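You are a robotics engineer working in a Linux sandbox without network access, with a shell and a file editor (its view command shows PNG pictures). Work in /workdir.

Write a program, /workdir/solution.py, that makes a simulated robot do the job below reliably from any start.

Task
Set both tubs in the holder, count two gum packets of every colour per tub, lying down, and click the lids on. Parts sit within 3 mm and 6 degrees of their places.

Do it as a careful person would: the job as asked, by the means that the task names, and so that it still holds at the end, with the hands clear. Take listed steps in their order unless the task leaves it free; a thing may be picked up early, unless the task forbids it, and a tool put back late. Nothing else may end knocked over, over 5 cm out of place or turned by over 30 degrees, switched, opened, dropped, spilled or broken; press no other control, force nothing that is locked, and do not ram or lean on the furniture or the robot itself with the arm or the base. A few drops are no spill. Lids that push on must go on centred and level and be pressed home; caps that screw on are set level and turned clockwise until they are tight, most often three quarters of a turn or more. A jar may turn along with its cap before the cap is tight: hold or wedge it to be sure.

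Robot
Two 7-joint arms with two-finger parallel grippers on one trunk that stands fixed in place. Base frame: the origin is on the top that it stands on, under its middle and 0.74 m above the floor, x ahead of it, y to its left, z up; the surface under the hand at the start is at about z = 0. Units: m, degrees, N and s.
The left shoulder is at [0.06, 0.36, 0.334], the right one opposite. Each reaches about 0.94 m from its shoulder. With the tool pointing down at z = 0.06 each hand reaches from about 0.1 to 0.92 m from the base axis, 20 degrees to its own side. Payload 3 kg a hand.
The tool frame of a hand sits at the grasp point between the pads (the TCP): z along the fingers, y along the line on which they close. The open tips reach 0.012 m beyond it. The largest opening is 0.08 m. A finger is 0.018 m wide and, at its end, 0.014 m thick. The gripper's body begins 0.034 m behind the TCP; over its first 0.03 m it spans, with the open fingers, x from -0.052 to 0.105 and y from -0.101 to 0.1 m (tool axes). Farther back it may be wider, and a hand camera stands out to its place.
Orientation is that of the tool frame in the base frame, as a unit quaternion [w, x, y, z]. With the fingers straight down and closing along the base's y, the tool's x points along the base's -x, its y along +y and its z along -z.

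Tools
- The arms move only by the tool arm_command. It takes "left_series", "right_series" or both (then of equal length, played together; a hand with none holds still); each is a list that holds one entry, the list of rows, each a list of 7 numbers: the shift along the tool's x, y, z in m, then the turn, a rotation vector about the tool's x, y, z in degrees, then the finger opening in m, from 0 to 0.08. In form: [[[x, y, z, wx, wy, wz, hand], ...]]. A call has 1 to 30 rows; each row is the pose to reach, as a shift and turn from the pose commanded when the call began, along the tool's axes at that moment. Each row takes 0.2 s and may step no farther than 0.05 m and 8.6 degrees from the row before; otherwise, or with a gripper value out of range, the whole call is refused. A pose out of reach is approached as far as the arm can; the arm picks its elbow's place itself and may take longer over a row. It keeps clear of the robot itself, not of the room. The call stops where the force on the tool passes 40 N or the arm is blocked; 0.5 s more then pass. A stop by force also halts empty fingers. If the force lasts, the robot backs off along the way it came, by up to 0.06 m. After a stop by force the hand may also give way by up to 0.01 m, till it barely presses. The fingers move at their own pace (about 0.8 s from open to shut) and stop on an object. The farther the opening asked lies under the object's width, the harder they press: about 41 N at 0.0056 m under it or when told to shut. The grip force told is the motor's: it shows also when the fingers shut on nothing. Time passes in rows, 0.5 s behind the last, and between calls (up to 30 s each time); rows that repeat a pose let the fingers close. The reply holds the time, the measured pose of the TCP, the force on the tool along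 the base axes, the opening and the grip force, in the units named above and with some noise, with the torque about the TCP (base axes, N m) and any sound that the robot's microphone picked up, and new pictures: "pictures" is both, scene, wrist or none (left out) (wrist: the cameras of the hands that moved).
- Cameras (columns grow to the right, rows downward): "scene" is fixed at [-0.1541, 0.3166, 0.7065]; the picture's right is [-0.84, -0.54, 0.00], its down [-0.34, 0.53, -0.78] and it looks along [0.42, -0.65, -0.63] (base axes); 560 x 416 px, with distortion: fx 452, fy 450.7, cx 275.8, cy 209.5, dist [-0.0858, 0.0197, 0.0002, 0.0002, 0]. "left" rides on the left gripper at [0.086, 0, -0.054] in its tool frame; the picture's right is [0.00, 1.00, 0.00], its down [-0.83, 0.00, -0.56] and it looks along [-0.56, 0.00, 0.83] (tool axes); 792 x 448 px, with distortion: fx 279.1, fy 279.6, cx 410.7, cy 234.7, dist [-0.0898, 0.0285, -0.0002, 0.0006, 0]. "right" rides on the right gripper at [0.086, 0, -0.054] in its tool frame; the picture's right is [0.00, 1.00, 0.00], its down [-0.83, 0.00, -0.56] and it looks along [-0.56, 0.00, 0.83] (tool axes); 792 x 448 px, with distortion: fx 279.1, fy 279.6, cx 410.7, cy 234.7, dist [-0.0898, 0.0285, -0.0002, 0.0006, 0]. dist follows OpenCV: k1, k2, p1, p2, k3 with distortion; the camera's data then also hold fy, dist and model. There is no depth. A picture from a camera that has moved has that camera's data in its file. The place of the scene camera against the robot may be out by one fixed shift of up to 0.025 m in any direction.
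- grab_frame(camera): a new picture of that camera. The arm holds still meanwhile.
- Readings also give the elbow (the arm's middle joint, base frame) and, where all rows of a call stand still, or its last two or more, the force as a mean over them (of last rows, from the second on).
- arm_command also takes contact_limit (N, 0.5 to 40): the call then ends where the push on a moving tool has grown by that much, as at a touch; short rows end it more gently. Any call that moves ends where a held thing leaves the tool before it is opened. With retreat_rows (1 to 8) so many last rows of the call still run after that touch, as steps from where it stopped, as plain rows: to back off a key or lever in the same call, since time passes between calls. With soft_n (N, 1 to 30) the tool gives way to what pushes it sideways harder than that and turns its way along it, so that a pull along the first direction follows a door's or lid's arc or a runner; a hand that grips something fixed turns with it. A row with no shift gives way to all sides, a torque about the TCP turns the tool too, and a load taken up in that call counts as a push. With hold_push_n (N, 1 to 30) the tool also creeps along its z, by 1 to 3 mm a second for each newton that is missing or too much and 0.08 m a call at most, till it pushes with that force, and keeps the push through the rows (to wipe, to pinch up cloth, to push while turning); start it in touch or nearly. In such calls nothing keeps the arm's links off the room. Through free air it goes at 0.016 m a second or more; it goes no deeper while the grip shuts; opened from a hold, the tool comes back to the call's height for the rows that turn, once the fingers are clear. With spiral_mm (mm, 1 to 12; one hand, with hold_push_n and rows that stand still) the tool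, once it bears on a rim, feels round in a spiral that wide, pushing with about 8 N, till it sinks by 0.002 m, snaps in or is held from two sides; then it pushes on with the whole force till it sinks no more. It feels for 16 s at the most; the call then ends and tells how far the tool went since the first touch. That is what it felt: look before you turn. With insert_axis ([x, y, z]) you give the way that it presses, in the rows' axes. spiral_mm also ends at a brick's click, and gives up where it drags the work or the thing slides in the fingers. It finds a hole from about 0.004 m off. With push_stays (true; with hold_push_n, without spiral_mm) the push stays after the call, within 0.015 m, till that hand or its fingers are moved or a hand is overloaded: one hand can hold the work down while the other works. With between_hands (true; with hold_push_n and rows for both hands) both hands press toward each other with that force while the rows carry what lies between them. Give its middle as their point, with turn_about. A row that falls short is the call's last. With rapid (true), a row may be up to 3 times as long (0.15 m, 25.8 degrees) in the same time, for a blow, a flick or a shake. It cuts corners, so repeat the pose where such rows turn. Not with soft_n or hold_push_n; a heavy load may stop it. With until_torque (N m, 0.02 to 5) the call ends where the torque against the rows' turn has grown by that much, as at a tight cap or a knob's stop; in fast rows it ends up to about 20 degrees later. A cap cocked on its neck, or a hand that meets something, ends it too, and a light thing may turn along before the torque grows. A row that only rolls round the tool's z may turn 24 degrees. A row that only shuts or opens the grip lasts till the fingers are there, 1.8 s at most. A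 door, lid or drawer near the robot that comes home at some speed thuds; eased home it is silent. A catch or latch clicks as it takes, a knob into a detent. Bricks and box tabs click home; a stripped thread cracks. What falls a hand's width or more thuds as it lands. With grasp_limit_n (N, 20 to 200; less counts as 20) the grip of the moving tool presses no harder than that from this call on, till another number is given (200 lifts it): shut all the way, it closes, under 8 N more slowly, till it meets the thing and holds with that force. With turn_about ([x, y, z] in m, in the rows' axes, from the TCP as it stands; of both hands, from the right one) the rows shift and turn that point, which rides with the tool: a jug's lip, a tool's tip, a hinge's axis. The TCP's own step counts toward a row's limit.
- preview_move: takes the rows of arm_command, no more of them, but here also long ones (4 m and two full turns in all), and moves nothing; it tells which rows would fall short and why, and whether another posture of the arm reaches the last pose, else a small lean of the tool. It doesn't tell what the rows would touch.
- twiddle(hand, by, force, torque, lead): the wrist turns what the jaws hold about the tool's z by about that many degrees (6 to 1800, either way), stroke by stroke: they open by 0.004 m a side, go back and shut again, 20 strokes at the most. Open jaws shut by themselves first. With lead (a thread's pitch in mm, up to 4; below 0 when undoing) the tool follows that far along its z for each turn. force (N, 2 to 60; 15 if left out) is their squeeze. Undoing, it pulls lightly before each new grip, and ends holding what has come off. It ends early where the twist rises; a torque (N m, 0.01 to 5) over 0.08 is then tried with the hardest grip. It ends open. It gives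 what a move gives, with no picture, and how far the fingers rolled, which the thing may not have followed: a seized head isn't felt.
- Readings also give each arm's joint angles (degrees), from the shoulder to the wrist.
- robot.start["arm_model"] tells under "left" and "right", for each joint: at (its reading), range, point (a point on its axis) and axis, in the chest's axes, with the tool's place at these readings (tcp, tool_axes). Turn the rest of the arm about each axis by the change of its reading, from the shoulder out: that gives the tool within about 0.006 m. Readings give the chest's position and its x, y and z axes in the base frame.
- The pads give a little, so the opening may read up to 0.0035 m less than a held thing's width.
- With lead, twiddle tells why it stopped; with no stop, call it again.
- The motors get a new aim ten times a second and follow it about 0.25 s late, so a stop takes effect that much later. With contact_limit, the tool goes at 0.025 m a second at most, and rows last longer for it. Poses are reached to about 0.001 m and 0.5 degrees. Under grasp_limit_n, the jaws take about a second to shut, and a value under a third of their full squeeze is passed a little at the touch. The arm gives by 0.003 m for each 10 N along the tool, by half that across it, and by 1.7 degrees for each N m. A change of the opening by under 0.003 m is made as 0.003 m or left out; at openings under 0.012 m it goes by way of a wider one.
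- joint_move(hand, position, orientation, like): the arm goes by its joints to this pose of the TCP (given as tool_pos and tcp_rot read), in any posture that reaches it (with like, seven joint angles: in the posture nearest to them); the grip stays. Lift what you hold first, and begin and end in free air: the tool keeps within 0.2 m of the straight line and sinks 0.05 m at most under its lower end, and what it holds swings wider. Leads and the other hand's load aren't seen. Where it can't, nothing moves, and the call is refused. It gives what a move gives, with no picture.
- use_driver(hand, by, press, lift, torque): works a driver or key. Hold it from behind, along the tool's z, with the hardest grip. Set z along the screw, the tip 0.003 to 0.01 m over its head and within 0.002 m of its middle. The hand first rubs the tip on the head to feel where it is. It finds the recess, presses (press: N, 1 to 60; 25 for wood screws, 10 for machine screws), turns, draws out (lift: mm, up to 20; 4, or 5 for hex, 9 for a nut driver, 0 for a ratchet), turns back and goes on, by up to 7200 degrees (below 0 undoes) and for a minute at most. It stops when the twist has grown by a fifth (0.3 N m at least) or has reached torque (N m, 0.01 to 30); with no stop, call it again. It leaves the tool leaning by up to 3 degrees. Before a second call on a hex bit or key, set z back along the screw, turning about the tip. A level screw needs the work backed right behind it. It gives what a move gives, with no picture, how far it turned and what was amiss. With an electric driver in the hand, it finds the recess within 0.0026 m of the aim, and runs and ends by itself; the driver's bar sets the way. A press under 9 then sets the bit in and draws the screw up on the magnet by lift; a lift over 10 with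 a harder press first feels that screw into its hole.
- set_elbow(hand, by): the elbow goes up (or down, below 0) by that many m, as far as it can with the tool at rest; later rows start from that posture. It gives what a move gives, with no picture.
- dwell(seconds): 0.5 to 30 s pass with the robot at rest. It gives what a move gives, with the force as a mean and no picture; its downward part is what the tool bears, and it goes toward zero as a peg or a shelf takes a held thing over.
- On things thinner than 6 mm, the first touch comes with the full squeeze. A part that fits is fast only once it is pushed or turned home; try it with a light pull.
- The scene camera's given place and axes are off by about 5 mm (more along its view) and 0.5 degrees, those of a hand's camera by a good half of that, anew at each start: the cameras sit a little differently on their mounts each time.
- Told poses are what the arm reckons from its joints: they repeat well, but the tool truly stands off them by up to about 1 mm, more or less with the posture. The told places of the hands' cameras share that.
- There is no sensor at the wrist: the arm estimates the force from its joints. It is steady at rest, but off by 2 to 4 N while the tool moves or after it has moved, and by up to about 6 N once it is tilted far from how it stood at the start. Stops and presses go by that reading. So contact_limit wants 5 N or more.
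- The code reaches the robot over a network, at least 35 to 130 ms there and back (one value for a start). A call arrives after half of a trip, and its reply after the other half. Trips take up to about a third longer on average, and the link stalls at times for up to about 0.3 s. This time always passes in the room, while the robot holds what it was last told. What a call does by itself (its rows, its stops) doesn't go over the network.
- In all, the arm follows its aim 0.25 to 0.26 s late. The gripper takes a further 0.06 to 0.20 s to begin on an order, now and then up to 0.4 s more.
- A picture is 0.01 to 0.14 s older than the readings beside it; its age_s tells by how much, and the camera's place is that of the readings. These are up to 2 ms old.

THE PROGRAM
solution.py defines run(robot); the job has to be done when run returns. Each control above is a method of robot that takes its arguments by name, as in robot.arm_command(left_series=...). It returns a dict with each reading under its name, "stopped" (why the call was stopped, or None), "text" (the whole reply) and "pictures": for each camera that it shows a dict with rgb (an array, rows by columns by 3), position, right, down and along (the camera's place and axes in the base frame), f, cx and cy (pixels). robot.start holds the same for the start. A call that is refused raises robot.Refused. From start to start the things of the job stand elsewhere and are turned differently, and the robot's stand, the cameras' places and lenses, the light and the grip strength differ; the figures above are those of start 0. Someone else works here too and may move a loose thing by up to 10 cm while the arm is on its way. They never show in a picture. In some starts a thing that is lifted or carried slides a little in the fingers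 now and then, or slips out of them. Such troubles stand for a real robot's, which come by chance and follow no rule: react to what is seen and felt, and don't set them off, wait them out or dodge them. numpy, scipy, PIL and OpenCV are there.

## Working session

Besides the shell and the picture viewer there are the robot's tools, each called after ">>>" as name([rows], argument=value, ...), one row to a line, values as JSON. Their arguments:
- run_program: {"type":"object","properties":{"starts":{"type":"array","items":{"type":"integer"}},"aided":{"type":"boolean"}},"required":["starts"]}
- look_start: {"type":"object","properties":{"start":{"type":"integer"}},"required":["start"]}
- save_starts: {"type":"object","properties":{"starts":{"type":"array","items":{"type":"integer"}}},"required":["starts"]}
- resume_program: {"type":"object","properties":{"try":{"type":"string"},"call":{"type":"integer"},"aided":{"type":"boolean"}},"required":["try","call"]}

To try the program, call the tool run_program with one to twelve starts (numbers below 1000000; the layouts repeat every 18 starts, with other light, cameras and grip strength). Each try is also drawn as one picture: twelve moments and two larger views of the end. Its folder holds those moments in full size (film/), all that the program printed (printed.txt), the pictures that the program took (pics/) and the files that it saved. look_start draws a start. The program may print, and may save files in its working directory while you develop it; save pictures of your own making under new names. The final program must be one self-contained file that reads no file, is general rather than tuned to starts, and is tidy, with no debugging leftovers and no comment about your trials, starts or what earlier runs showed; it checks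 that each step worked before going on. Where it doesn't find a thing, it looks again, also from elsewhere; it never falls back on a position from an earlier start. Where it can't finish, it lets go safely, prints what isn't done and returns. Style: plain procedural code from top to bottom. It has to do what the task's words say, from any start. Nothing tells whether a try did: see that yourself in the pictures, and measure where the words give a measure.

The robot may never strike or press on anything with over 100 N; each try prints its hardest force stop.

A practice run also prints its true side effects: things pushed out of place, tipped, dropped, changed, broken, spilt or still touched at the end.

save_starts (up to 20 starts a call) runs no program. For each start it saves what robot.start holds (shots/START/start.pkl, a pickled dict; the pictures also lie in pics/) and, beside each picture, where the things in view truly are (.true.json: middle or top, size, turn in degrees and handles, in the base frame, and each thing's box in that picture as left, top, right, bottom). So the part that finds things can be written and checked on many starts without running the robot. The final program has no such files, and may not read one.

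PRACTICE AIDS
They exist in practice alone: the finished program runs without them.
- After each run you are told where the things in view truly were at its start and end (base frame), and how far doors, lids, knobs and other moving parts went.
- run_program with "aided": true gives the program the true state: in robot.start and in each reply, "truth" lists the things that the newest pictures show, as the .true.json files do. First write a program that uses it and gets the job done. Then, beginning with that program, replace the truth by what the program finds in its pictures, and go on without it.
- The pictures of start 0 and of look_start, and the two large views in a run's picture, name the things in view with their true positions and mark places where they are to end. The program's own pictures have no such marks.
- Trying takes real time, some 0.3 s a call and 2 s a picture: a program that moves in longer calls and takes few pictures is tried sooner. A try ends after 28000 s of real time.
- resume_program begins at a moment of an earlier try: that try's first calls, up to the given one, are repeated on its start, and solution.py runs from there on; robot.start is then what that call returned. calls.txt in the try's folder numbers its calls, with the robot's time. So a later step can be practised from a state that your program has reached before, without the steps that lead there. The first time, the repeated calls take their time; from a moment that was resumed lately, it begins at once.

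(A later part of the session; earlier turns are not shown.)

```bash
cd /workdir && sed -n 560,1120p solution.py
```

```text
def fit_any_way(views, kind, middle):
    """The thing of this kind that is at about this place, however it lies; None if there is none."""
    outline = MODELS[kind]["outlines"][:1]
    centre = moved(*outline[0][0].mean(0))
    fits = sorted((fit_outline(views, middle @ turn @ inv(centre), outline, ANY_WAY, (20, 10, 4)) for turn in ATTITUDES), key=lambda fit: -fit[1])
    pose, support = max((fit_outline(views, pose, outline, ANY_WAY) for pose, _ in fits[:4]), key=lambda fit: fit[1])
    pose = max((pose, pose @ centre @ frame("x", 180) @ inv(centre)), key=lambda pose: top_shown(views, kind, pose))
    if support < MODELS[kind]["loose"] or kind in PACKETS and tipped(pose):
        return None
    thing = {"kind": kind, "pose": pose, "sure": support}
    if lies_flat(thing):
        settle(thing)
    elif kind in PACKETS:
        thing["pose"] = levelled(pose @ centre, max((pose @ centre)[2, 3] - centre[2, 3], 0))
    return thing


def solid(thing):
    """The corners of the room that a thing takes up."""
    if thing["kind"] == "card":
        return apply(thing["pose"], np.r_[CARD_FACE, CARD_FOOT])
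    length, width, height = MODELS[thing["kind"]]["size"]
    body = block(length, width, 0, 0.029 if thing["kind"] == "rack" else height)
    return apply(thing["pose"], np.r_[body, block(*2 * HOLDER_TABS[:2], 0, 0.004)] if thing["kind"] == "holder" else body)


def measure_table(views, wall):
    """Finds where the table ends on the right, and notes what lies beyond its edges."""
    chart, _, ys, _ = chart_of(views, MODELS["floor"], (0.12, wall - 0.02, WORK_AREA[2], 0))
    end = ys[np.argmin(np.median(gaussian_filter(chart, 2, order=(0, 1)), 0))]
    TABLE["area"] = (WORK_AREA[0], wall, end, corners(SIDE_WALL)[:, 1].min())
    TABLE["beyond"] = [block(1.2, 0.8, 0, 0) + (0.3, end - 0.397, 0), block(0.8, 2.8, 0, 0) + (wall + 0.397, 0, 0)]


def clutter(views):
    """Tall boxes round whatever else stands on the table."""
    chart, xs, ys, _ = chart_of(views, MODELS["clutter"], (0.1,) + TABLE["area"][1:])
    covered = cv2.morphologyEx((chart > 0.5).astype(np.uint8), cv2.MORPH_OPEN, np.ones((5, 5), np.uint8))
    boxes = []
    for contour in cv2.findContours(covered, cv2.RETR_EXTERNAL, cv2.CHAIN_APPROX_SIMPLE)[0]:
        (x, y), size, yaw = cv2.minAreaRect(np.c_[xs[contour[:, 0, 1]], ys[contour[:, 0, 0]]].astype(np.float32))
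        boxes.append((frame("z", yaw, (x, y, CLUTTER_HEIGHT / 2)), np.r_[np.array(size) / 2 + 0.008, CLUTTER_HEIGHT / 2]))
    return boxes


def colour_at(views, pose):
    """The colour of the packet that stands at this pose, or None."""
    points = apply(pose, [(x, 0, z) for x in np.linspace(-0.014, 0.014, 8) for z in (0.013, 0.018)])
    seen = np.concatenate([tones(view, pixels(view, points)) for view in views])
    seen = seen[np.isfinite(seen[:, 0])]
    shares = {colour: likeness(seen, colour).sum() / max(len(seen), 6) for colour in ROW}
    best = max(shares, key=shares.get)
    return best if shares[best] > 0.3 else None


def shows_in_tub(view, pose, colour):
    """Whether something of this colour lies in the tub that stands at this pose."""
    seen = tones(view, pixels(view, apply(pose, grid(np.arange(-0.037, 0.0371, 0.001), np.arange(-0.02, 0.0201, 0.002), 0.02))))
    return likeness(np.nan_to_num(seen), colour).mean() > 0.01


def clear_entry(view, pose, guess):
    """The place along a tub (mm), as near to the guess as may be, where a packet clears those that are in it."""
    along = np.arange(-12, 12.1, 0.5)
    seen = np.nan_to_num(tones(view, pixels(view, apply(pose, grid((guess + along) / 1000, np.arange(-0.012, 0.0121, 0.002), 0.015)))))
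    taken = np.median(norm(seen - np.median(seen[abs(along) <= 1.5], 0), axis=2), 1) > 0.2
    low, high = max(along[taken & (along < -1.5)], default=-12), min(along[taken & (along > 1.5)], default=12)
    middle = (low + high) / 2
    return np.clip(guess + np.clip(0, min(low + 6, middle), max(high - 6, middle)), -8, 8)


# ---------------------------------------------------------------- keeping clear

def things_of(*kinds):
    return [thing for thing in THINGS if thing["kind"] in kinds]


def all_but(*ignored):
    return [thing for thing in THINGS if not any(thing is other for other in ignored) and thing["pose"] is not None]


def box_of(thing):
    if thing["kind"] == "card":
        return thing["pose"] @ frame("y", 29, (CARD_FACE[0, 0], 0, 0)) @ moved(0.073, 0, 0.152), np.array([0.075, 0.212, 0.154])
    size = np.array(MODELS[thing["kind"]]["size"])
    return thing["pose"] @ moved(z=size[2] / 2), size / 2


def lies_flat(thing):
    """Whether the thing rests on the bare table with one of its sides."""
    middle, half = box_of(thing)
    axis = abs(middle[2, :3]).argmax()
    return abs(middle[2, axis]) > 0.99 and middle[2, 3] < half[axis] + 0.005


def settle(thing):
    """Makes the pose of a thing that lies flat exact in height and tilt."""
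    middle, half = box_of(thing)
    up = middle[2, :3].round()
    lean = np.degrees(np.cross(up, middle[2, :3]))
    place(thing, moved(z=half @ abs(up) - middle[2, 3]) @ middle @ nudge(np.r_[0, 0, 0, lean]) @ moved(z=-half[2]))


def obstacles(*ignored):
    return MAST_BOXES + [SIDE_WALL] + FIXED + [box_of(thing) for thing in all_but(*ignored)]


def box_gaps(middles, radii, boxes):
    """The least distance from each set of balls to the boxes."""
    least = np.ones(len(middles))
    low, high = middles.min((0, 1)), middles.max((0, 1))
    for pose, half in boxes:
        extent = abs(pose[:3, :3]) @ half + np.max(radii) + 0.05
        if (pose[:3, 3] + extent > low).all() and (pose[:3, 3] - extent < high).all():
            beyond = abs((middles - pose[:3, 3]) @ pose[:3, :3]) - half
            distance = np.sqrt((beyond.clip(0) ** 2).sum(-1)) + beyond.max(-1).clip(None, 0)
            least = np.minimum(least, (distance - radii).min(-1))
    return least


def ball_gaps(middles, radii, others, other_radii):
    return (norm(middles[:, :, None] - others[:, None], axis=-1) - radii[:, None] - other_radii).min((1, 2))


def surface(kind):
    """Points all over a thing, in its frame."""
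    length, width, height = MODELS[kind]["size"]
    return np.concatenate([grid(np.linspace(-length, length, 5) / 2, np.linspace(-width, width, 4) / 2, z).reshape(-1, 3) for z in (0, height)])


def tool_room(tools, opening, boxes, load=None):
    """How far the hand, and what it holds, keeps from the room and the arms' feet at each of these poses."""
    tools = np.array(tools)
    balls = np.concatenate([HAND_BALLS] + [(FINGER_BALLS + (0, opening / 2, 0, 0)) * (1, side, 1, 1) for side in (1, -1)])
    wider = np.where(np.arange(len(balls)) < len(HAND_BALLS), 0, 0.022)
    if load:
        points = apply(load["hold"], surface(load["thing"]["kind"]))
        balls, wider = np.r_[balls, np.c_[points, np.zeros(len(points))]], np.r_[wider, np.full(len(points), -0.015)]
    middles, radii = balls[:, :3] @ tools[:, :3, :3].transpose(0, 2, 1) + tools[:, None, :3, 3], balls[:, 3]
    table = np.minimum((middles[..., 2] - radii)[:, :len(HAND_BALLS)].min(1), tools[:, 2] @ HEEL)
    palm = PALM @ tools[:, :3, :3].transpose(0, 2, 1) + tools[:, None, :3, 3]
    return np.minimum.reduce([box_gaps(middles, radii, boxes), ball_gaps(middles, radii + wider, FOOT_BALLS[None, :, :3], FOOT_BALLS[:, 3]),
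                              ball_gaps(palm, np.zeros(len(PALM)), FOOT_TOPS[None], 0.146), table])


def arm_balls(hand, joints):
    frames = link_frames(hand, joints)
    return np.stack([frames[int(link)][:, :3] @ (x, y, z, 1) for link, x, y, z, _ in ARM_BALLS], 1)


def arm_room(hand, joints, boxes, other_joints=PARKED):
    """How far the links keep from the room and from the robot in each of these postures."""
    middles, radii = arm_balls(hand, joints), ARM_BALLS[:, 4]
    links, outer = slice(UPPER_ARM.stop, -4), slice(UPPER_ARM.stop, None)
    own = ball_gaps(middles[:, FOREARM], radii[FOREARM], middles[:, UPPER_ARM], radii[UPPER_ARM])
    other = ball_gaps(middles[:, outer], radii[outer], arm_balls(OTHER[hand], other_joints), radii)
    room = np.minimum(box_gaps(middles[:, links], radii[links], boxes), (middles[..., 2] - radii)[:, links].min(1))
    shoulder = norm(middles[:, FOREARM.start] - ARM_FOOT[OTHER[hand]] - (0, 0, LINK_D[0]), axis=1)
    return np.minimum.reduce([own - 0.014, other - 0.014, room - 0.01, shoulder - 0.314])


def squeeze(room):
    """The cost of having only so much room."""
    return np.where(room < 0.003, np.inf, 6 * (1 - room / 0.016).clip(0) ** 2)


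def strain(hand, joints):
    """The cost of each posture: near the joints' ends, with elbow or wrist swung out, or like one that could not be reached."""
    slack = np.minimum(joints - JOINT_LOW, JOINT_HIGH - joints)
    costs = (((10 - slack).clip(0) / 5) ** 2).sum(1) + ((joints[:, [0, 2, 4]] / (130, 80, 80)) ** 2).sum(1)
    twist, bend = abs(joints[:, 4]), joints[:, 5]
    costs += ((20 - bend) / 10).clip(0, 1) * ((twist - 25) / 5).clip(0) + ((abs(joints[:, 2]) - 55) / 7).clip(0, 4)
    costs[(twist > 100) | (twist > 40) & (bend < 15)] = np.inf
    for barred in ARMS[hand]["barred"]:
        costs[abs(joints - barred).max(1) < 10] = np.inf
    return costs


def next_posture(hand, tool, joints, boxes):
    """The posture that the arm can slide into from these joints on its way to a pose nearby, and its cost."""
    options = postures(hand, tool, joints[6] + np.arange(-45, 45.1, 1.5))
    options = options[abs(options - joints).max(1) < 50]
    if len(options) == 0:
        return None, np.inf
    costs = strain(hand, options) + squeeze(arm_room(hand, options, boxes))
    best = np.argmin(costs + (((options - joints) / 30) ** 2).sum(1))
    return options[best], costs[best]


def best_posture(hand, tools, boxes):
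    """The posture at the first of these poses from which the arm follows them all most easily, and its cost."""
    options = postures(hand, tools[-1])
    options = options[np.argsort(strain(hand, options))[:100]]
    if len(options) == 0:
        return None, np.inf
    costs = strain(hand, options) + squeeze(arm_room(hand, options, boxes))
    for _ in range(3):
        joints, worst = options[np.argmin(costs)], costs.min()
        costs[abs(options - joints).max(1) < 25] = np.inf
        for tool in tools[-2::-1]:
            if np.isfinite(worst):
                joints, cost = next_posture(hand, tool, joints, boxes)
                worst = max(worst, cost)
        if np.isfinite(worst):
            return joints, float(worst)
    return None, np.inf


def stopovers(hand, start, goal):
    """Postures that may serve on the way: drawn in and raised, or near the ends with the elbow anywhere."""
    found = [np.array([[swing, lift, 0, bend, 0, 180 - lift - bend, roll]]) for swing in range(-105, 91, 15)
             for lift, bend in ((-15, 135), (-15, 110), (5, 135)) for roll in (start[6], (start[6] + goal[6]) / 2, goal[6])]
    for tool in link_frames(hand, np.array([start, (start + goal) / 2, goal]))[-1]:
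        for x, z in ((0, 0.07), (0, 0.16), (0.07, 0.05), (0.12, 0.12), (-0.08, 0.1)):
            options = postures(hand, moved(x, 0, z) @ tool)
            costs = strain(hand, options)
            while len(costs) and costs.min() < 12:
                found.append(options[[np.argmin(costs)]])
                costs[abs(options - found[-1]).max(1) < 25] = np.inf
    return np.concatenate(found)


def plan_route(hand, goal):
    """Postures that lead to the goal's in clear straight moves of the joints, or None."""
    arm, boxes = ARMS[hand], obstacles()
    ends = np.array([arm["joints"], goal])
    upright = min(0.82 if arm["load"] else 0.45, *(-link_frames(hand, ends)[-1][:, 2, 2] - 0.04))

    def along(a, b):
        return np.linspace(a, b, int(abs(b - a).max() / 3) + 3)

    def room(joints):
        tools = link_frames(hand, joints)[-1]
        return np.minimum.reduce([tool_room(tools, max(arm["opening"], 0), boxes, arm["load"]), tools[:, 2, 3] - 0.09,
                                  arm_room(hand, joints, boxes, ARMS[OTHER[hand]]["joints"]), -tools[:, 2, 2] - upright])

    def hops(a, b):
        places = link_frames(hand, along(a, b))[-1][:, :3, 3]
        stray = norm(places - np.linspace(places[0], places[-1], len(places)), axis=1).max()
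        if stray < 0.13 and places[:, 2].min() > min(places[0, 2], places[-1, 2]) - 0.03:
            return [np.array([a, b])]
        return hops(a, (a + b) / 2) + hops((a + b) / 2, b)

    def clear(a, b):
        joints = along(a, b)
        needed = np.min(end_rooms - 0.002 + abs(joints[:, None] - ends).max(2) * 0.0003, 1).clip(None, 0.02)
        return (all((room(joints[part]) > needed[part]).all() for part in (slice(1, None, 5), slice(None)))
                and all(abs(move - refused).max() > 15 for move in hops(a, b) for refused in arm["refused"]))

    end_rooms = room(ends)
    if clear(*ends):
        return [move[1] for move in hops(*ends)]
    vias = stopovers(hand, *ends)
    nodes = np.r_[ends, vias[(room(vias) > 0.02) & np.isfinite(strain(hand, vias))]]
    lengths = norm(nodes[:, None] - nodes, axis=2) + 60
    order, came_from = [(0, 0, 0, 0)], {}
    for _ in range(2500):
        while order and order[0][2] in came_from:
            heapq.heappop(order)
        if not order:
            break
        _, length, node, before = heapq.heappop(order)
        if node == 0 or clear(nodes[before], nodes[node]):
            came_from[node] = before
            for other in set(range(len(nodes))) - set(came_from):
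                further = length + lengths[node, other]
                heapq.heappush(order, (further + 1.5 * lengths[other, 1] * (other != 1), further, other, node))
        if 1 in came_from:
            route, node = [], 1
            while node:
                route, node = [move[1] for move in hops(nodes[came_from[node]], nodes[node])] + route, came_from[node]
            return route
    return None


# ---------------------------------------------------------------- choosing grips

def grip(penalty, opening, width, z, turn, pitch=0, roll=0, x=0.0, y=0.0, sink=0.0):
    """tool: the hand's pose in the thing's frame. sink: how much lower the fingertips are to meet the ground.
    hold: the thing's pose in the hand, once the pads have squared it."""
    return {"penalty": penalty, "opening": opening, "width": width, "tool": down(z, turn, pitch, roll, x, y), "sink": sink,
            "hold": inv(down(z - sink, turn, pitch, 0, x, y)), "name": (opening, turn, pitch, roll, x, y)}


def plain_grips(kind):
    """Grips with which a thing can go straight to its place."""
    if kind in ROW:
        return [grip(abs(pitch) / 4 + abs(roll) / 6, 0.028, 0.008, 0.0265, turn, pitch, roll)
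                for turn in (0, 180) for pitch in (0, 8, -8, 14, -14) for roll in (0, 6, -6, 11, -11)]
    if kind in FLAT:
        return [grip(abs(pitch) / 3 + (opening < 0.04), opening, 0.021, 0.024, turn, pitch, sink=0.012)
                for turn in (0, 180) for pitch in (0, 8, -8) for opening in (0.042, 0.032)]
    z, pitches = {"tub": (0.052, (0, 10, -10, 20, -20)), "lid": (0.02, (0, 10, -10))}[kind]
    return [grip(abs(pitch) / 8 + abs(x) * 100 + (opening < 0.08), opening, 0.058, z, turn, pitch, 0, x)
            for turn in (0, 180) for pitch in pitches for x in (0, 0.01, -0.01) for opening in (0.08, 0.07)]


def turning_grips(kind):
    """Grips at the edges all round a tub or a lid, across its width and, for a tub, from floor to rim."""
    half, grips = np.array(MODELS[kind]["size"]) / 2, []
    for across, depth in ((frame(), 0.012), (frame("x", 90), 0.004))[:2 if kind == "tub" else 1]:
        for pitch in range(0, 360, 15):
            for turn in (0, 180):
                tool = across @ down(0, turn, pitch)
                way, width = tool[:3, 2].round(3), 2 * half @ abs(tool[:3, 1])
                inset = np.minimum(2 * half - 0.002 - abs(tool[:3, :3]) @ (0.009, 0, 0.012), depth)
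                tool = moved(*(0, 0, half[2]) - np.sign(way) * (half - inset)) @ tool
                grips.append({"penalty": 0, "opening": 0.08, "width": width, "tool": tool, "sink": 0, "hold": inv(tool), "name": (depth, turn, pitch)})
    return grips


def slides(thing):
    return (thing["kind"] in SLID or tipped(thing["pose"])) and lies_flat(thing)


def awkward_grips(thing, slide):
    """Grips that serve only to move a thing to where it is easier to get at. A rack is slid by one of its blocks, other things under the fingertips."""
    kind, leans = thing["kind"], (0, 15, -15, 28, -28, 40, -40)
    if kind == "rack":
        return [grip(abs(pitch) / 12 + abs(x) * 15, 0.06, 0.05, 0.0205, turn, pitch, 0, x, y)
                for x in (0, 0.046, -0.046, 0.084, -0.084) for y in (0.039, -0.039) for turn in (0, 180) for pitch in leans[:5]]
    if slide:
        middle = box_of(thing)[0]
        top = inv(thing["pose"]) @ levelled(middle, 2 * middle[2, 3])
        tips = [grip(abs(pitch) / 10 + abs(x) * 60, 0.02, 0, 0.012, turn, pitch, 0, x)
                for turn in range(0, 360, 20) for pitch in leans[:3] for x in (0, 0.015, -0.015)]
        return [{**tip, "tool": top @ tip["tool"]} for tip in tips]
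    if tipped(thing["pose"]):
        return turning_grips(kind)
    if kind in ROW:
        return ([grip(abs(pitch) / 20 + abs(roll) / 8 + abs(x) * 50, 0.028, 0.008, 0.0225, turn, pitch, roll, x)
                 for turn in (0, 180) for pitch in leans for roll in (0, 11, -11) for x in (0, 0.015, -0.015)]
                + [grip(2 + abs(pitch) / 20, 0.064, 0.046, 0.0225, turn, pitch) for turn in (90, 270) for pitch in leans])
    if kind in FLAT:
        return [grip(abs(pitch) / 10 + abs(x) * 50, width + 0.016, width, 0.024, turn + flip, pitch, 0, x, sink=0.012)
                for turn, width, x in ((0, 0.021, 0), (0, 0.021, 0.013), (0, 0.021, -0.013), (90, 0.046, 0)) for flip in (0, 180) for pitch in leans[:3]]
    if kind == "tub":
        return ([grip(abs(pitch) / 20 + abs(x) * 50, 0.074, 0.058, 0.054, turn, pitch, 0, x)
                 for turn in (0, 180) for pitch in leans for x in (0, 0.02, -0.02)]
                + [grip(2 + abs(pitch) / 20, 0.026, 0.003, 0.057, turn + flip, pitch, 0, side * x, side * y)
                   for turn, x, y in ((0, 0, 0.0275), (90, 0.0375, 0)) for flip in (0, 180) for side in (1, -1) for pitch in leans[:5]])
    return [grip(abs(pitch) / 20 + abs(x) * 50, 0.074, 0.058, 0.02, turn, pitch, 0, x)
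            for turn in (0, 180) for pitch in leans for x in (0, 0.015, -0.015, 0.03, -0.03)]


def approaches(tool):
    """Ways down to a pose, as (penalty, [hover, ready, pose]): from straight above, or from the side away from a foot."""
    foot = min(ARM_FOOT.values(), key=lambda foot: norm(tool[:2, 3] - foot[:2]))
    away = (tool[:2, 3] - foot[:2]) / norm(tool[:2, 3] - foot[:2])
    return [(shift * 20, [moved(*away * shift, max(HOVER - tool[2, 3], 0.07)) @ tool, moved(z=READY) @ tool, tool])
            for shift in ((0, 0.04, 0.08) if norm(tool[:2, 3] - foot[:2]) < 0.3 else (0,))]


def filled_in(stops):
    return [stops[0]] + [pose for a, b in zip(stops, stops[1:]) for pose in between(a, b, 3)]


def steep(tool):
    return tool[2, 2] < -0.4


def hand_change(hand):
    return float(norm(ARMS[hand]["joints"] - PARKED) < 30)


def plan_pick(thing, grips, limit, onward):
    """The easiest way to take the thing, counting the cost of what is to follow; None if all cost more than the limit."""
    boxes, options, later = obstacles(thing), [], {}
    for grip in (grip for grip in grips if steep(thing["pose"] @ grip["tool"])):
        for penalty, stops in approaches(thing["pose"] @ grip["tool"]):
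            cost = grip["penalty"] + penalty + squeeze(tool_room(filled_in(stops), grip["opening"], boxes).min())
            options += [(cost + hand_change(hand), hand, grip, stops, (hand, grip["name"], penalty)) for hand in HANDS]
    best = None
    for cost, hand, grip, stops, name in sorted(options, key=lambda option: option[0]):
        held = (hand, grip["hold"].tobytes())
        if cost + later.get(held, 0) < limit and name not in thing.get("failed", ()):
            joints, effort = best_posture(hand, stops, boxes)
            if cost + effort < limit and held not in later:
                later[held] = onward(hand, grip)
            cost += effort + later.get(held, 0)
            if cost < limit:
                limit, best = cost, {"thing": thing, "hand": hand, "grip": grip, "joints": joints, "name": name, "cost": cost}
    return best


def on_table(pose, opening):
    """A goal. touches: the things that the hand may come near there. opening: the fingers' as they let go."""
    return {"pose": pose, "touches": [], "opening": opening, "hover": HOVER}


def plan_put(hand, thing, hold, goal):
    """The easier of the two ways round to bring a held thing down on the goal."""
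    boxes = obstacles(thing, *goal["touches"])
    ways = []
    for turn in (0, 180):
        tool = goal["pose"] @ frame("z", turn) @ inv(hold)
        stops = [moved(z=max(goal["hover"] - tool[2, 3], 0.04)) @ tool, tool]
        cost = squeeze(tool_room(filled_in(stops), goal["opening"], boxes, {"thing": thing, "hold": hold}).min()) if steep(tool) else np.inf
        joints, effort = best_posture(hand, stops, boxes) if np.isfinite(cost) else (None, np.inf)
        ways.append({"turn": turn, "joints": joints, "cost": float(cost + effort)})
    return min(ways, key=lambda way: way["cost"])


def plan_delivery(things, goals, limit):
    """The easiest way to bring one of the things straight to one of the goals."""
    best = None
    for thing in things:
        for goal in goals:
            way = plan_pick(thing, plain_grips(thing["kind"]), limit, lambda hand, grip: plan_put(hand, thing, grip["hold"], goal)["cost"])
            if way:
                limit, best = way["cost"], {**way, "goal": goal}
    return best


def place(thing, pose):
    """Notes a thing's new pose; what stands on it goes along."""
    for rider in THINGS:
        if rider.get("on") is thing:
            place(rider, pose @ inv(thing["pose"]) @ rider["pose"])
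    thing["pose"] = pose


def table_room(thing, poses):
    """How far the thing would keep from each of the others and from the table's edge, at each of these poses."""
    length, width, height = MODELS[thing["kind"]]["size"]
    levels = (0, height / 2, height) if tipped(poses[0]) else (height / 2,)
    points = np.concatenate([grid(np.linspace(-length, length, 13) / 2, np.linspace(-width, width, 11) / 2, z).reshape(-1, 3) for z in levels])
    points = np.array([apply(pose, points) for pose in poses])
    riders = [other for other in THINGS if other.get("on") is thing]
    tabs = [(holder["pose"], HOLDER_TABS) for holder in things_of("holder")]
    gaps = [box_gaps(points, 0, [box]) for box in obstacles(thing, *riders) + FOOT_BOXES + tabs]
    return np.array(gaps + [points[..., 0].min(1) - TABLE["area"][0], points[..., 1].min(1) - TABLE["area"][2]]).T


def slide_places(thing):
    """Poses to which the thing can be slid, the handiest first."""
    pose, middle = thing["pose"], box_of(thing)[0][:3, 3]
    steps = [(abs(far - 0.033) + abs(turn) * 0.0008, frame("z", turn, middle + apply(frame("z", way), (far, 0, 0))) @ moved(*-middle) @ pose)
             for far in (0.02, 0.033, 0.055, 0.08, 0.12, 0.17) for way in range(0, 360, 30) for turn in (0, 18, -18, 40, -40)]
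    least = np.minimum(table_room(thing, [pose]) - 0.001, 0.006)
    return [goal for _, goal in sorted(steps, key=lambda step: step[0]) if (table_room(thing, between(pose, goal, 6)) > least).all()]


def free_places(thing, near):
    """Poses on the bare table with room all round for the thing, the nearest first."""
    spots = [frame("z", turn, (x, y, 0)) for x in np.arange(0.2, 0.6, 0.05) for y in np.arange(-0.7, 0.7, 0.05) for turn in (0, 90, 45, 135)]
    return sorted((spot for spot, room in zip(spots, table_room(thing, spots).min(1)) if room > 0.035), key=lambda spot: apart(spot, near))[::3]


def resting_poses(thing, lies, near):
    """Poses at free places of the table in which the thing lies in one of these ways."""
    length, width, height = MODELS[thing["kind"]]["size"]
    lies = [moved(z=-apply(lie, block(length, width, -height / 2, height / 2))[:, 2].min()) @ lie @ moved(z=-height / 2) for lie in lies]
    spots = free_places(thing, near)[:60]
    return [spot @ frame("z", turn) @ lie for lie in lies for spot in spots for turn in (0, 180)]


def resting_place(hand, thing, hold, opening, poses):
    """The first of these poses in which the hand can easily set the thing down, or None."""
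    return next((pose for pose in poses if plan_put(hand, thing, hold, on_table(pose, opening))["cost"] < 8), None)


def plan_turning(thing, lies):
    """A way to take a thing that has tipped over and to set it down in one of these lies."""
    def onward(hand, grip):
        pose = places[hand, grip["name"]] = resting_place(hand, thing, grip["hold"], grip["opening"], poses)
        return np.inf if pose is None else sum(8 * (1 - abs((at @ grip["tool"])[2, 2])) ** 2 for at in (thing["pose"], pose))

    for lie in lies:
        places, poses = {}, resting_poses(thing, [lie], thing["pose"])
        way = plan_pick(thing, turning_grips(thing["kind"]), HARD, onward)
        if way:
            return {**way, "to": places[way["hand"], way["grip"]["name"]], "slide": False}
    return None


def plan_righting(thing):
    """A way to turn a thing that has tipped over toward standing, or else to move it to where that can be done."""
    start, lies = thing["pose"], LIES[thing["kind"]]
    now = int(np.argmax([abs(lie[2, :2]) @ abs(start[2, :2]) + lie[2, 2] * start[2, 2] for lie in lies]))
    way = plan_turning(thing, lies[:max(now, 1)])
    slid, carried = slide_places(thing)[::3] if slides(thing) else [], resting_poses(thing, [lies[now]], start)[:48]
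    for pose, slide in [] if way else [(pose, True) for pose in slid] + [(pose, False) for pose in carried]:
        failed = thing.pop("failed", [])
        place(thing, pose)
        helps = plan_turning(thing, lies[:now])
        thing.update(pose=start, failed=failed)
        way = plan_shift(thing, pose, slide) if helps else None
        if way:
            break
    return way


def plan_shift(thing, pose, slide):
    """The easiest way to slide or carry the thing to this pose on the table."""
    start, boxes = thing["pose"], obstacles(thing)

    def carried(hand, grip):
        return plan_put(hand, thing, grip["hold"], on_table(pose, grip["opening"]))["cost"]

    def slid(hand, grip):
        tools = [step @ grip["tool"] for step in [start] + between(start, pose, 3)]
        tools.append(moved(z=READY) @ tools[-1])
        cost = squeeze(tool_room(tools, grip["opening"], still).min())
        return cost + (best_posture(hand, tools[::-1], boxes)[1] if np.isfinite(cost) else 0)

    still = obstacles(thing, *[other for other in THINGS if other.get("on") is thing])
    way = plan_pick(thing, awkward_grips(thing, slide), HARD, slid if slide else carried)
    return way and {**way, "to": pose, "slide": slide}


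def plan_easing(thing, goals):
    """A way to move the thing, or the rack that it stands in, so that it can then be brought to one of the goals."""
    if tipped(thing["pose"]):
        return plan_righting(thing)
    for mover in [thing["on"], thing] if thing.get("on") else [thing]:
        start, slide, tries = mover["pose"], slides(mover), 0
        if not plan_pick(mover, awkward_grips(mover, slide), HARD, lambda hand, grip: 0):
            continue
        for pose in (slide_places(mover) if slide else free_places(mover, start))[:150]:
            place(mover, pose)
            helps = plan_delivery([thing], goals, EASY - 3)
            place(mover, start)
            way = plan_shift(mover, pose, slide) if helps else None
            tries += bool(helps)
            if way:
                return way
            if tries > 12:
                break
    return None


def plan_looks(spot, hands=HANDS):
    """Postures from which a hand's camera sees this spot, one for each side, the easiest first."""
    boxes, found = obstacles(), []
    tall = [box for box in boxes + FOOT_BOXES if corners(box)[:, 2].max() > 0.1]
    for turn in range(0, 360, 45):
        for back in (0.02, 0.1, 0.19):
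            tool = frame("z", turn, (*spot[:2, 3], 0)) @ down(0.2, x=-back)
            sight = np.linspace(apply(tool, CAMERA), spot[:3, 3] + (0, 0, 0.03), 12)
            if tool_room([tool], 0.08, boxes)[0] > 0.02 and box_gaps(sight[None], 0, tall)[0] > 0.015:
                for hand in hands:
                    joints, cost = best_posture(hand, [tool], boxes)
                    cost += back * 15 + hand_change(hand) * 2 + (0.5 if turn % 180 else 0) + (1 if turn % 90 else 0)
                    found += [(cost + norm(joints - ARMS[hand]["joints"]) / 300, hand, joints, turn)] if np.isfinite(cost) else []
    best = {}
    for _, hand, joints, turn in sorted(found, key=lambda look: look[0]):
        best.setdefault(turn, (hand, joints))
    return list(best.values())


# ---------------------------------------------------------------- moving

class Setback(Exception):
    """A step did not work as planned."""


def note(reply):
    for hand, arm in ARMS.items():
        w, *vector = reply[hand + "_tcp_rot"]
```

```bash
cd /workdir && sed -n 1120,1500p solution.py
```

```text
        w, *vector = reply[hand + "_tcp_rot"]
        arm["tool"] = moved(*reply[hand + "_tool_pos"])
        arm["tool"][:3, :3] = Rotation.from_quat([*vector, w]).as_matrix()
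        arm.update(joints=np.array(reply[hand + "_joint angles"], float), opening=reply[hand + "_opening"], force=reply[hand + "_ft_force"])
        arm.setdefault("aim", arm["tool"])
    LINK["reply"] = reply
    sounds = re.findall("snap|pop", str(reply.get("heard")))
    if sounds:
        LINK["clicked"] = sounds[-1] == "snap"


def width_fits(hand, width):
    return max(0.6 * width, width - 0.004) < ARMS[hand]["opening"] + 0.001 < width + 0.005


def check_load(hand):
    arm = ARMS[hand]
    if arm["load"] and ("held thing left" in str(LINK["reply"]["stopped"]) or not width_fits(hand, arm["load"]["width"])):
        thing, arm["load"] = arm["load"]["thing"], None
        thing.update(pose=None, near=arm["tool"])
        raise Setback(f"the {thing['kind']} is not in the {hand} hand")


def glide(hand, *stops, opening=None, step=0.03, rest=0, **options):
    """Moves the tool in straight lines through the stops; tells whether it got to the last."""
    arm = ARMS[hand]
    arm["order"] = arm["order"] if opening is None else opening
    poses = []
    for start, end in zip((arm["aim"],) + stops, stops or (arm["aim"],)):
        change = difference(start, end)
        poses += between(start, end, int(max(norm(change[:3]) / 1000 / step, norm(change[3:]) / 6)) + 1)
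    poses += poses[-1:] * rest
    for first in range(0, len(poses), 30):
        batch = poses[first:first + 30]
        rows = [[*(difference(arm["aim"], pose) / (1000, 1000, 1000, 1, 1, 1)).tolist(), arm["order"]] for pose in batch]
        note(LINK["robot"].arm_command(**{hand + "_series": [rows]}, **options))
        short = (LINK["reply"]["stopped"] or "out of reach" in LINK["reply"]["text"] or "hold_push_n" in options
                 or apart(arm["tool"], batch[-1]) > 0.004)
        arm["aim"] = arm["tool"] if short else batch[-1]
        if "blocked" in str(LINK["reply"]["stopped"]):
            arm["barred"].append(arm["joints"])
        check_load(hand)
        if short:
            return False
    return True


def go(hand, *stops, **options):
    if not glide(hand, *stops, **options):
        raise Setback(f"the {hand} hand was held up")


def hop(hand, joints):
    """One move by the joints; tells whether the robot took it. A posture that it refuses is tried with the elbow swung."""
    arm, tool = ARMS[hand], link_frames(hand, joints)[-1][0]
    *vector, w = Rotation.from_matrix(tool[:3, :3]).as_quat().tolist()
    swung = postures(hand, tool, joints[6] + np.arange(-40, 41, 8))
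    swung = sorted((other for other in swung if 5 < abs(other - joints).max() < 60
                    and arm_room(hand, other, obstacles(), ARMS[OTHER[hand]]["joints"])[0] > 0.005), key=lambda other: norm(other - joints))
    for like in [joints] + swung[:4]:
        try:
            note(LINK["robot"].joint_move(hand=hand, position=tool[:3, 3].tolist(), orientation=[w, *vector], like=like.tolist()))
        except LINK["robot"].Refused:
            continue
        arm["aim"] = arm["tool"] if LINK["reply"]["stopped"] else tool
        check_load(hand)
        if LINK["reply"]["stopped"]:
            arm["refused"].append(np.array([arm["joints"], joints]))
            raise Setback(f"the {hand} arm was held up")
        return True
    arm["refused"].append(np.array([arm["joints"], joints]))
    return False


def travel(hand, joints):
    """Brings the arm to this posture, with the other one out of the way."""
    arm = ARMS[hand]
    if norm(difference(arm["tool"], link_frames(hand, joints)[-1][0])) < 6 and abs(arm["joints"] - joints).max() < 25:
        return
    if joints is not PARKED:
        travel(OTHER[hand], PARKED)
    for _ in range(3):
        route = plan_route(hand, joints)
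        if route is None:
            break
        if all(hop(hand, via) for via in route):
            return
    arm["barred"].append(joints)
    raise Setback(f"the {hand} arm has no clear way")


def rise(hand, height=HOVER):
    """Lifts the hand straight up; near an arm's foot it also backs away from it."""
    tool = ARMS[hand]["aim"]
    if tool[2, 3] < height - 0.005:
        ways = [[ready, moved(z=height - hover[2, 3]) @ hover] for _, (hover, ready, _) in approaches(tool)]
        ways = [way[1:] if height - tool[2, 3] < READY else way for way in ways]
        glide(hand, *max(ways, key=lambda way: min(tool_room(way[-1:], ARMS[hand]["opening"], MAST_BOXES)[0], 0.01)))


def lower(hand, tool, limit=7):
    """Goes down slowly till the load touches; gives how far above this pose that is."""
    for _ in range(2):
        glide(hand, moved(z=-0.004) @ tool, step=0.003, contact_limit=limit)
        height = ARMS[hand]["tool"][2, 3] - tool[2, 3]
        if height < 0.003:
            break
    return height


def feel_down(hand, above, below, shifts):
    """Goes down; where something is in the way, it tries again at the next of the shifts. Gives the one that was free, or None."""
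    for shift in shifts:
        go(hand, shift @ above, rest=1)
        if glide(hand, shift @ below, step=0.005, rest=1, contact_limit=8):
            return shift
        above = moved(z=ARMS[hand]["tool"][2, 3] + 0.006 - below[2, 3]) @ below
        go(hand, shift @ above)
    return None


def feel_round(hand, force, width):
    """Presses the load down, feeling in a spiral for the place where it sinks."""
    glide(hand, rest=2, hold_push_n=force, spiral_mm=width, insert_axis=(-ARMS[hand]["aim"][2, :3]).tolist())


def let_go(hand, opening):
    ARMS[hand]["load"] = None
    glide(hand, opening=opening, rest=1)


# ---------------------------------------------------------------- looking

def snap(hand, opening=None):
    glide(hand, opening=opening, rest=1, pictures="wrist")
    arm = ARMS[hand]
    arm["aim"] = arm["tool"]
    return make_view(hand, LINK["reply"]["pictures"][hand], arm["tool"], arm["opening"])


def look(hand, opening=None):
    return bare(snap(hand, opening))


def survey(x, pitch):
    """Pictures of the whole table from high up."""
    views = []
    for hand, y in (("left", 0.68), ("left", 0.42), ("left", 0.14), ("right", -0.12), ("right", -0.4), ("right", -0.68)):
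        joints, cost = best_posture(hand, [down(0.44, 0, pitch, x=x, y=y)], obstacles())
        if np.isfinite(cost):
            travel(hand, joints)
            views.append(snap(hand, 0.08))
    for hand in HANDS:
        if hand not in MOUNT:
            calibrate(hand, views)
    return [bare(view) for view in views]


def around(pose, reach=0.15):
    x, y = pose[:2, 3]
    return max(x - reach, -0.15), min(x + reach, 0.85), max(y - reach, -1.1), min(y + reach, 1.1)


def is_other(thing, pose):
    """Whether a thing that shows at this pose is another one of the kind, which is known already."""
    gap = 0.015 if thing["kind"] in PACKETS else 0.04
    return any(colour_of(other) == colour_of(thing) and apart(other["pose"], pose) < gap for other in all_but(thing))


def masked(views, things):
    """The views without these things and without what lies beyond the table."""
    return [without(view, [solid(thing) for thing in things] + TABLE["beyond"], 1) for view in views]


def large_things(*ignored):
    return [thing for thing in all_but(*ignored) if thing["kind"] not in PACKETS]


def refit(thing, views, freedom=ON_TABLE, near=False):
    """Brings the thing's pose up to date from these views; tells whether they show it. near: it has just been seen there."""
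    model, packet = MODELS[thing["kind"]], thing["kind"] in PACKETS
    plain = not packet and lies_flat(thing) and not tipped(thing["pose"])
    views = masked(views, large_things(thing)) if plain else views
    needed = model["close"] * (0.6 if near else 1)
    pose, support = fit_outline(views, thing["pose"], model["outlines"][:1 if tipped(thing["pose"]) else 2], freedom, (10, 5, 2))
    if support < 0.7 and not near and plain:
        for found in find(views, thing["kind"], around(thing["pose"])):
            other, better = fit_outline(views, found["pose"], model["outlines"], reaches=(4, 2))
            if better > support + 0.1 and not is_other(thing, other):
                pose, support = turned_like(other, thing["pose"]), better
    if support >= needed:
        place(thing, pose)
    return support >= needed


def views_from(looks):
    for hand, joints in looks:
        try:
            travel(hand, joints)
        except Setback:
            continue
        yield snap(hand, 0.08)


def close_views(spot, count=3):
    """Views of a spot from near by, from one side after another."""
    return (bare(view) for view in views_from(plan_looks(spot)[:count]))


def confirm(thing):
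    return any(refit(thing, [view]) for view in close_views(thing["pose"], 2))


def tune(hand, holder):
    """Settles the camera's mount, and where the holder stands as this arm reckons."""
    looks = sorted(plan_looks(holder["pose"], [hand])[:5], key=lambda look: look[1][6])
    views = list(views_from(looks))
    if len(views) > 1:
        seen = calibrate_finely(hand, views, holder["pose"], [solid(thing) for thing in large_things(holder)])
        if not holder.get("tuned"):
            holder.update(pose=seen, tuned=True)
        ARMS[hand]["offset"] = seen @ inv(holder["pose"])


def read_rack(rack, least=1):
    """Finds the rack's exact pose and the colours of the packets in it, from at least so many views."""
    THINGS[:] = [thing for thing in THINGS if thing.get("on") is not rack]
    views = []
    for view in close_views(rack["pose"]):
        if refit(rack, [view]):
            views.append(view)
            colours = [colour_at(views, rack["pose"] @ slot) for slot in SLOTS]
            if all(colours) and len(views) >= least:
                break
    if views:
        THINGS.extend({"kind": colour, "pose": rack["pose"] @ slot, "on": rack} for colour, slot in zip(colours, SLOTS) if colour)
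    return bool(views)


def wall_at(x):
    return moved(x + 0.3, 0, 0.5), np.array([0.3, 2, 1])


def lay_out(views):
    """Notes the room and the large things as the views show them; gives the tubs that came next in likeness."""
    THINGS[:] = find(views, "card", WORK_AREA)[:2]
    wall = max([solid(card)[:, 0].max() for card in THINGS], default=WORK_AREA[1])
    measure_table(views, wall)
    for kind, count in (("rack", 2), ("holder", 1), ("lid", 2), ("tub", 2)):
        found = find(masked(views, THINGS), kind, TABLE["area"])
        THINGS.extend(found[:count])
    FIXED[:] = clutter(masked(views, THINGS)) + [wall_at(wall)]
    return found[count:]


def find_everything():
    views = []
    for x, pitch in SURVEYS:
        views += survey(x, pitch)
        spare_tubs = lay_out(views)
        for tub in things_of("tub"):
            while not confirm(tub):
                if not spare_tubs:
                    forget(tub)
                    break
                tub.update(spare_tubs.pop(0))
        if len(things_of("rack", "holder", "lid", "tub")) == 7 and confirm(*things_of("holder")):
            holder, = things_of("holder")
            holder["pose"] = turned_like(holder["pose"], frame("z", 90))
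            for hand in sorted(HANDS, key=hand_change):
                tune(hand, holder)
            if all(read_rack(rack) for rack in things_of("rack")):
                if any(len(things_of(colour)) != 4 for colour in ROW):
                    for rack in things_of("rack"):
                        read_rack(rack, 3)
                return
    raise Setback("not all the parts are to be seen")


def colour_of(packet):
    return packet["kind"].split()[-1]


def forget(thing):
    THINGS[:] = [other for other in THINGS if other is not thing]


def places_to_look(thing):
    """Where a thing was last, and then where else something like it shows from high up."""
    yield thing["near"]
    for way in SURVEYS:
        yield from lumps(masked(survey(*way), all_but(thing)), MODELS[thing["kind"]], around(thing["near"], 0.35))[:2]


def make_out(thing, spot):
    """Looks at a spot from several sides; gives the thing as it shows there, or None."""
    views, area, kind = list(close_views(spot, 5)), around(spot, 0.2), thing["kind"].split()[-1]
    if len(views) < 2:
        return None
    alone = masked(views, all_but(thing))
    bedded = masked(views, [other for other in all_but(thing) if other["kind"] not in BEDS.get(kind, ())])
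    if kind == "rack":
        found = find(alone, kind, area)
    else:
        found = [fit_any_way(bedded, lie, middle) for middle in lumps(alone if kind == "tub" else bedded, MODELS[kind], area)
                 for lie in ((kind, "flat " + kind) if kind in ROW else (kind,))]
    return max((guess for guess in found if guess and not is_other(thing, guess["pose"])), key=lambda guess: guess["sure"], default=None)


def find_again(thing):
    """Looks for a thing that is not where it was. A packet that left the hand near a tub and is nowhere outside lies in that tub."""
    near, packet = thing["near"], thing["kind"] in PACKETS
    thing["on"] = None
    for spot in places_to_look(thing):
        found = make_out(thing, spot)
        if found and apart(found["pose"], spot) > 0.06:
            found = make_out(thing, found["pose"])
        if found:
            thing.update(found, failed=[])
            if thing["kind"] != "rack" or read_rack(thing):
                return
            thing["pose"] = None
    forget(thing)
    tubs = [tub for tub in things_of("tub") if packet and "goal" in tub and near[2, 3] > 0.03 and apart(tub["pose"], near) < 0.1]
    if not tubs:
        raise Setback(f"a {thing['kind']} is lost")
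    min(tubs, key=lambda tub: apart(tub["pose"], near))["packets"].append(colour_of(thing))
    print(f"A {thing['kind']} packet slipped over a tub and shows nowhere outside; it is counted as lying in that tub.")


# ---------------------------------------------------------------- taking and moving things

def lose(thing):
    THINGS[:] = [other for other in THINGS if other.get("on") is not thing]
    thing.update(pose=None, near=thing["pose"])
    raise Setback(f"a {thing['kind']} is not where it was")


def sight(thing, views, near):
    """Checks the thing's pose from the hand that is to take it."""
    before, rack = thing["pose"], thing.get("on")
    rack_seen = rack and (near or refit(rack, views))
    if not refit(thing, views, SIDEWAYS if rack else ON_TABLE, near):
        if rack and not rack_seen:
            lose(rack)
        if not rack or colour_at(views, thing["pose"]) != thing["kind"] and apart(before, thing["pose"]) < 0.012:
            lose(thing)
    change = difference(before, thing["pose"])
    if norm(change[:3]) > 12 or norm(change[3:]) > 12:
        thing["failed"] = []
        raise Setback(f"a {thing['kind']} has been moved")


def come_down(way):
    """Brings the fingers to just above the planned grip, and gives that grip's pose as the camera has it."""
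    thing, hand, grip = way["thing"], way["hand"], way["grip"]
    thing.setdefault("failed", []).append(way["name"])
    travel(hand, way["joints"])
    sight(thing, [look(hand, grip["opening"])], near=False)
    go(hand, moved(z=READY) @ thing["pose"] @ grip["tool"])
    sight(thing, [look(hand)], near=True)
    tool = thing["pose"] @ grip["tool"]
    if tool_room([tool], grip["opening"], obstacles(thing))[0] < 0:
        raise Setback(f"there is no room at the {thing['kind']}")
    return tool


def shut(hand, thing, grip):
    glide(hand, opening=0)
    if not width_fits(hand, grip["width"]):
        glide(hand, opening=grip["opening"])
        lose(thing)


def touch_down(hand, tool, lift):
    """Lowers the hand till the fingertips touch, as they are to at this pose; then lifts it by so much."""
    go(hand, moved(z=0.012) @ tool, step=0.006, rest=1, contact_limit=8)
    if glide(hand, moved(z=-0.008) @ tool, step=0.002, contact_limit=6) or ARMS[hand]["tool"][2, 3] > tool[2, 3] + 0.005:
        raise Setback("the fingertips did not touch as planned")
    glide(hand, moved(z=lift) @ ARMS[hand]["aim"])
```

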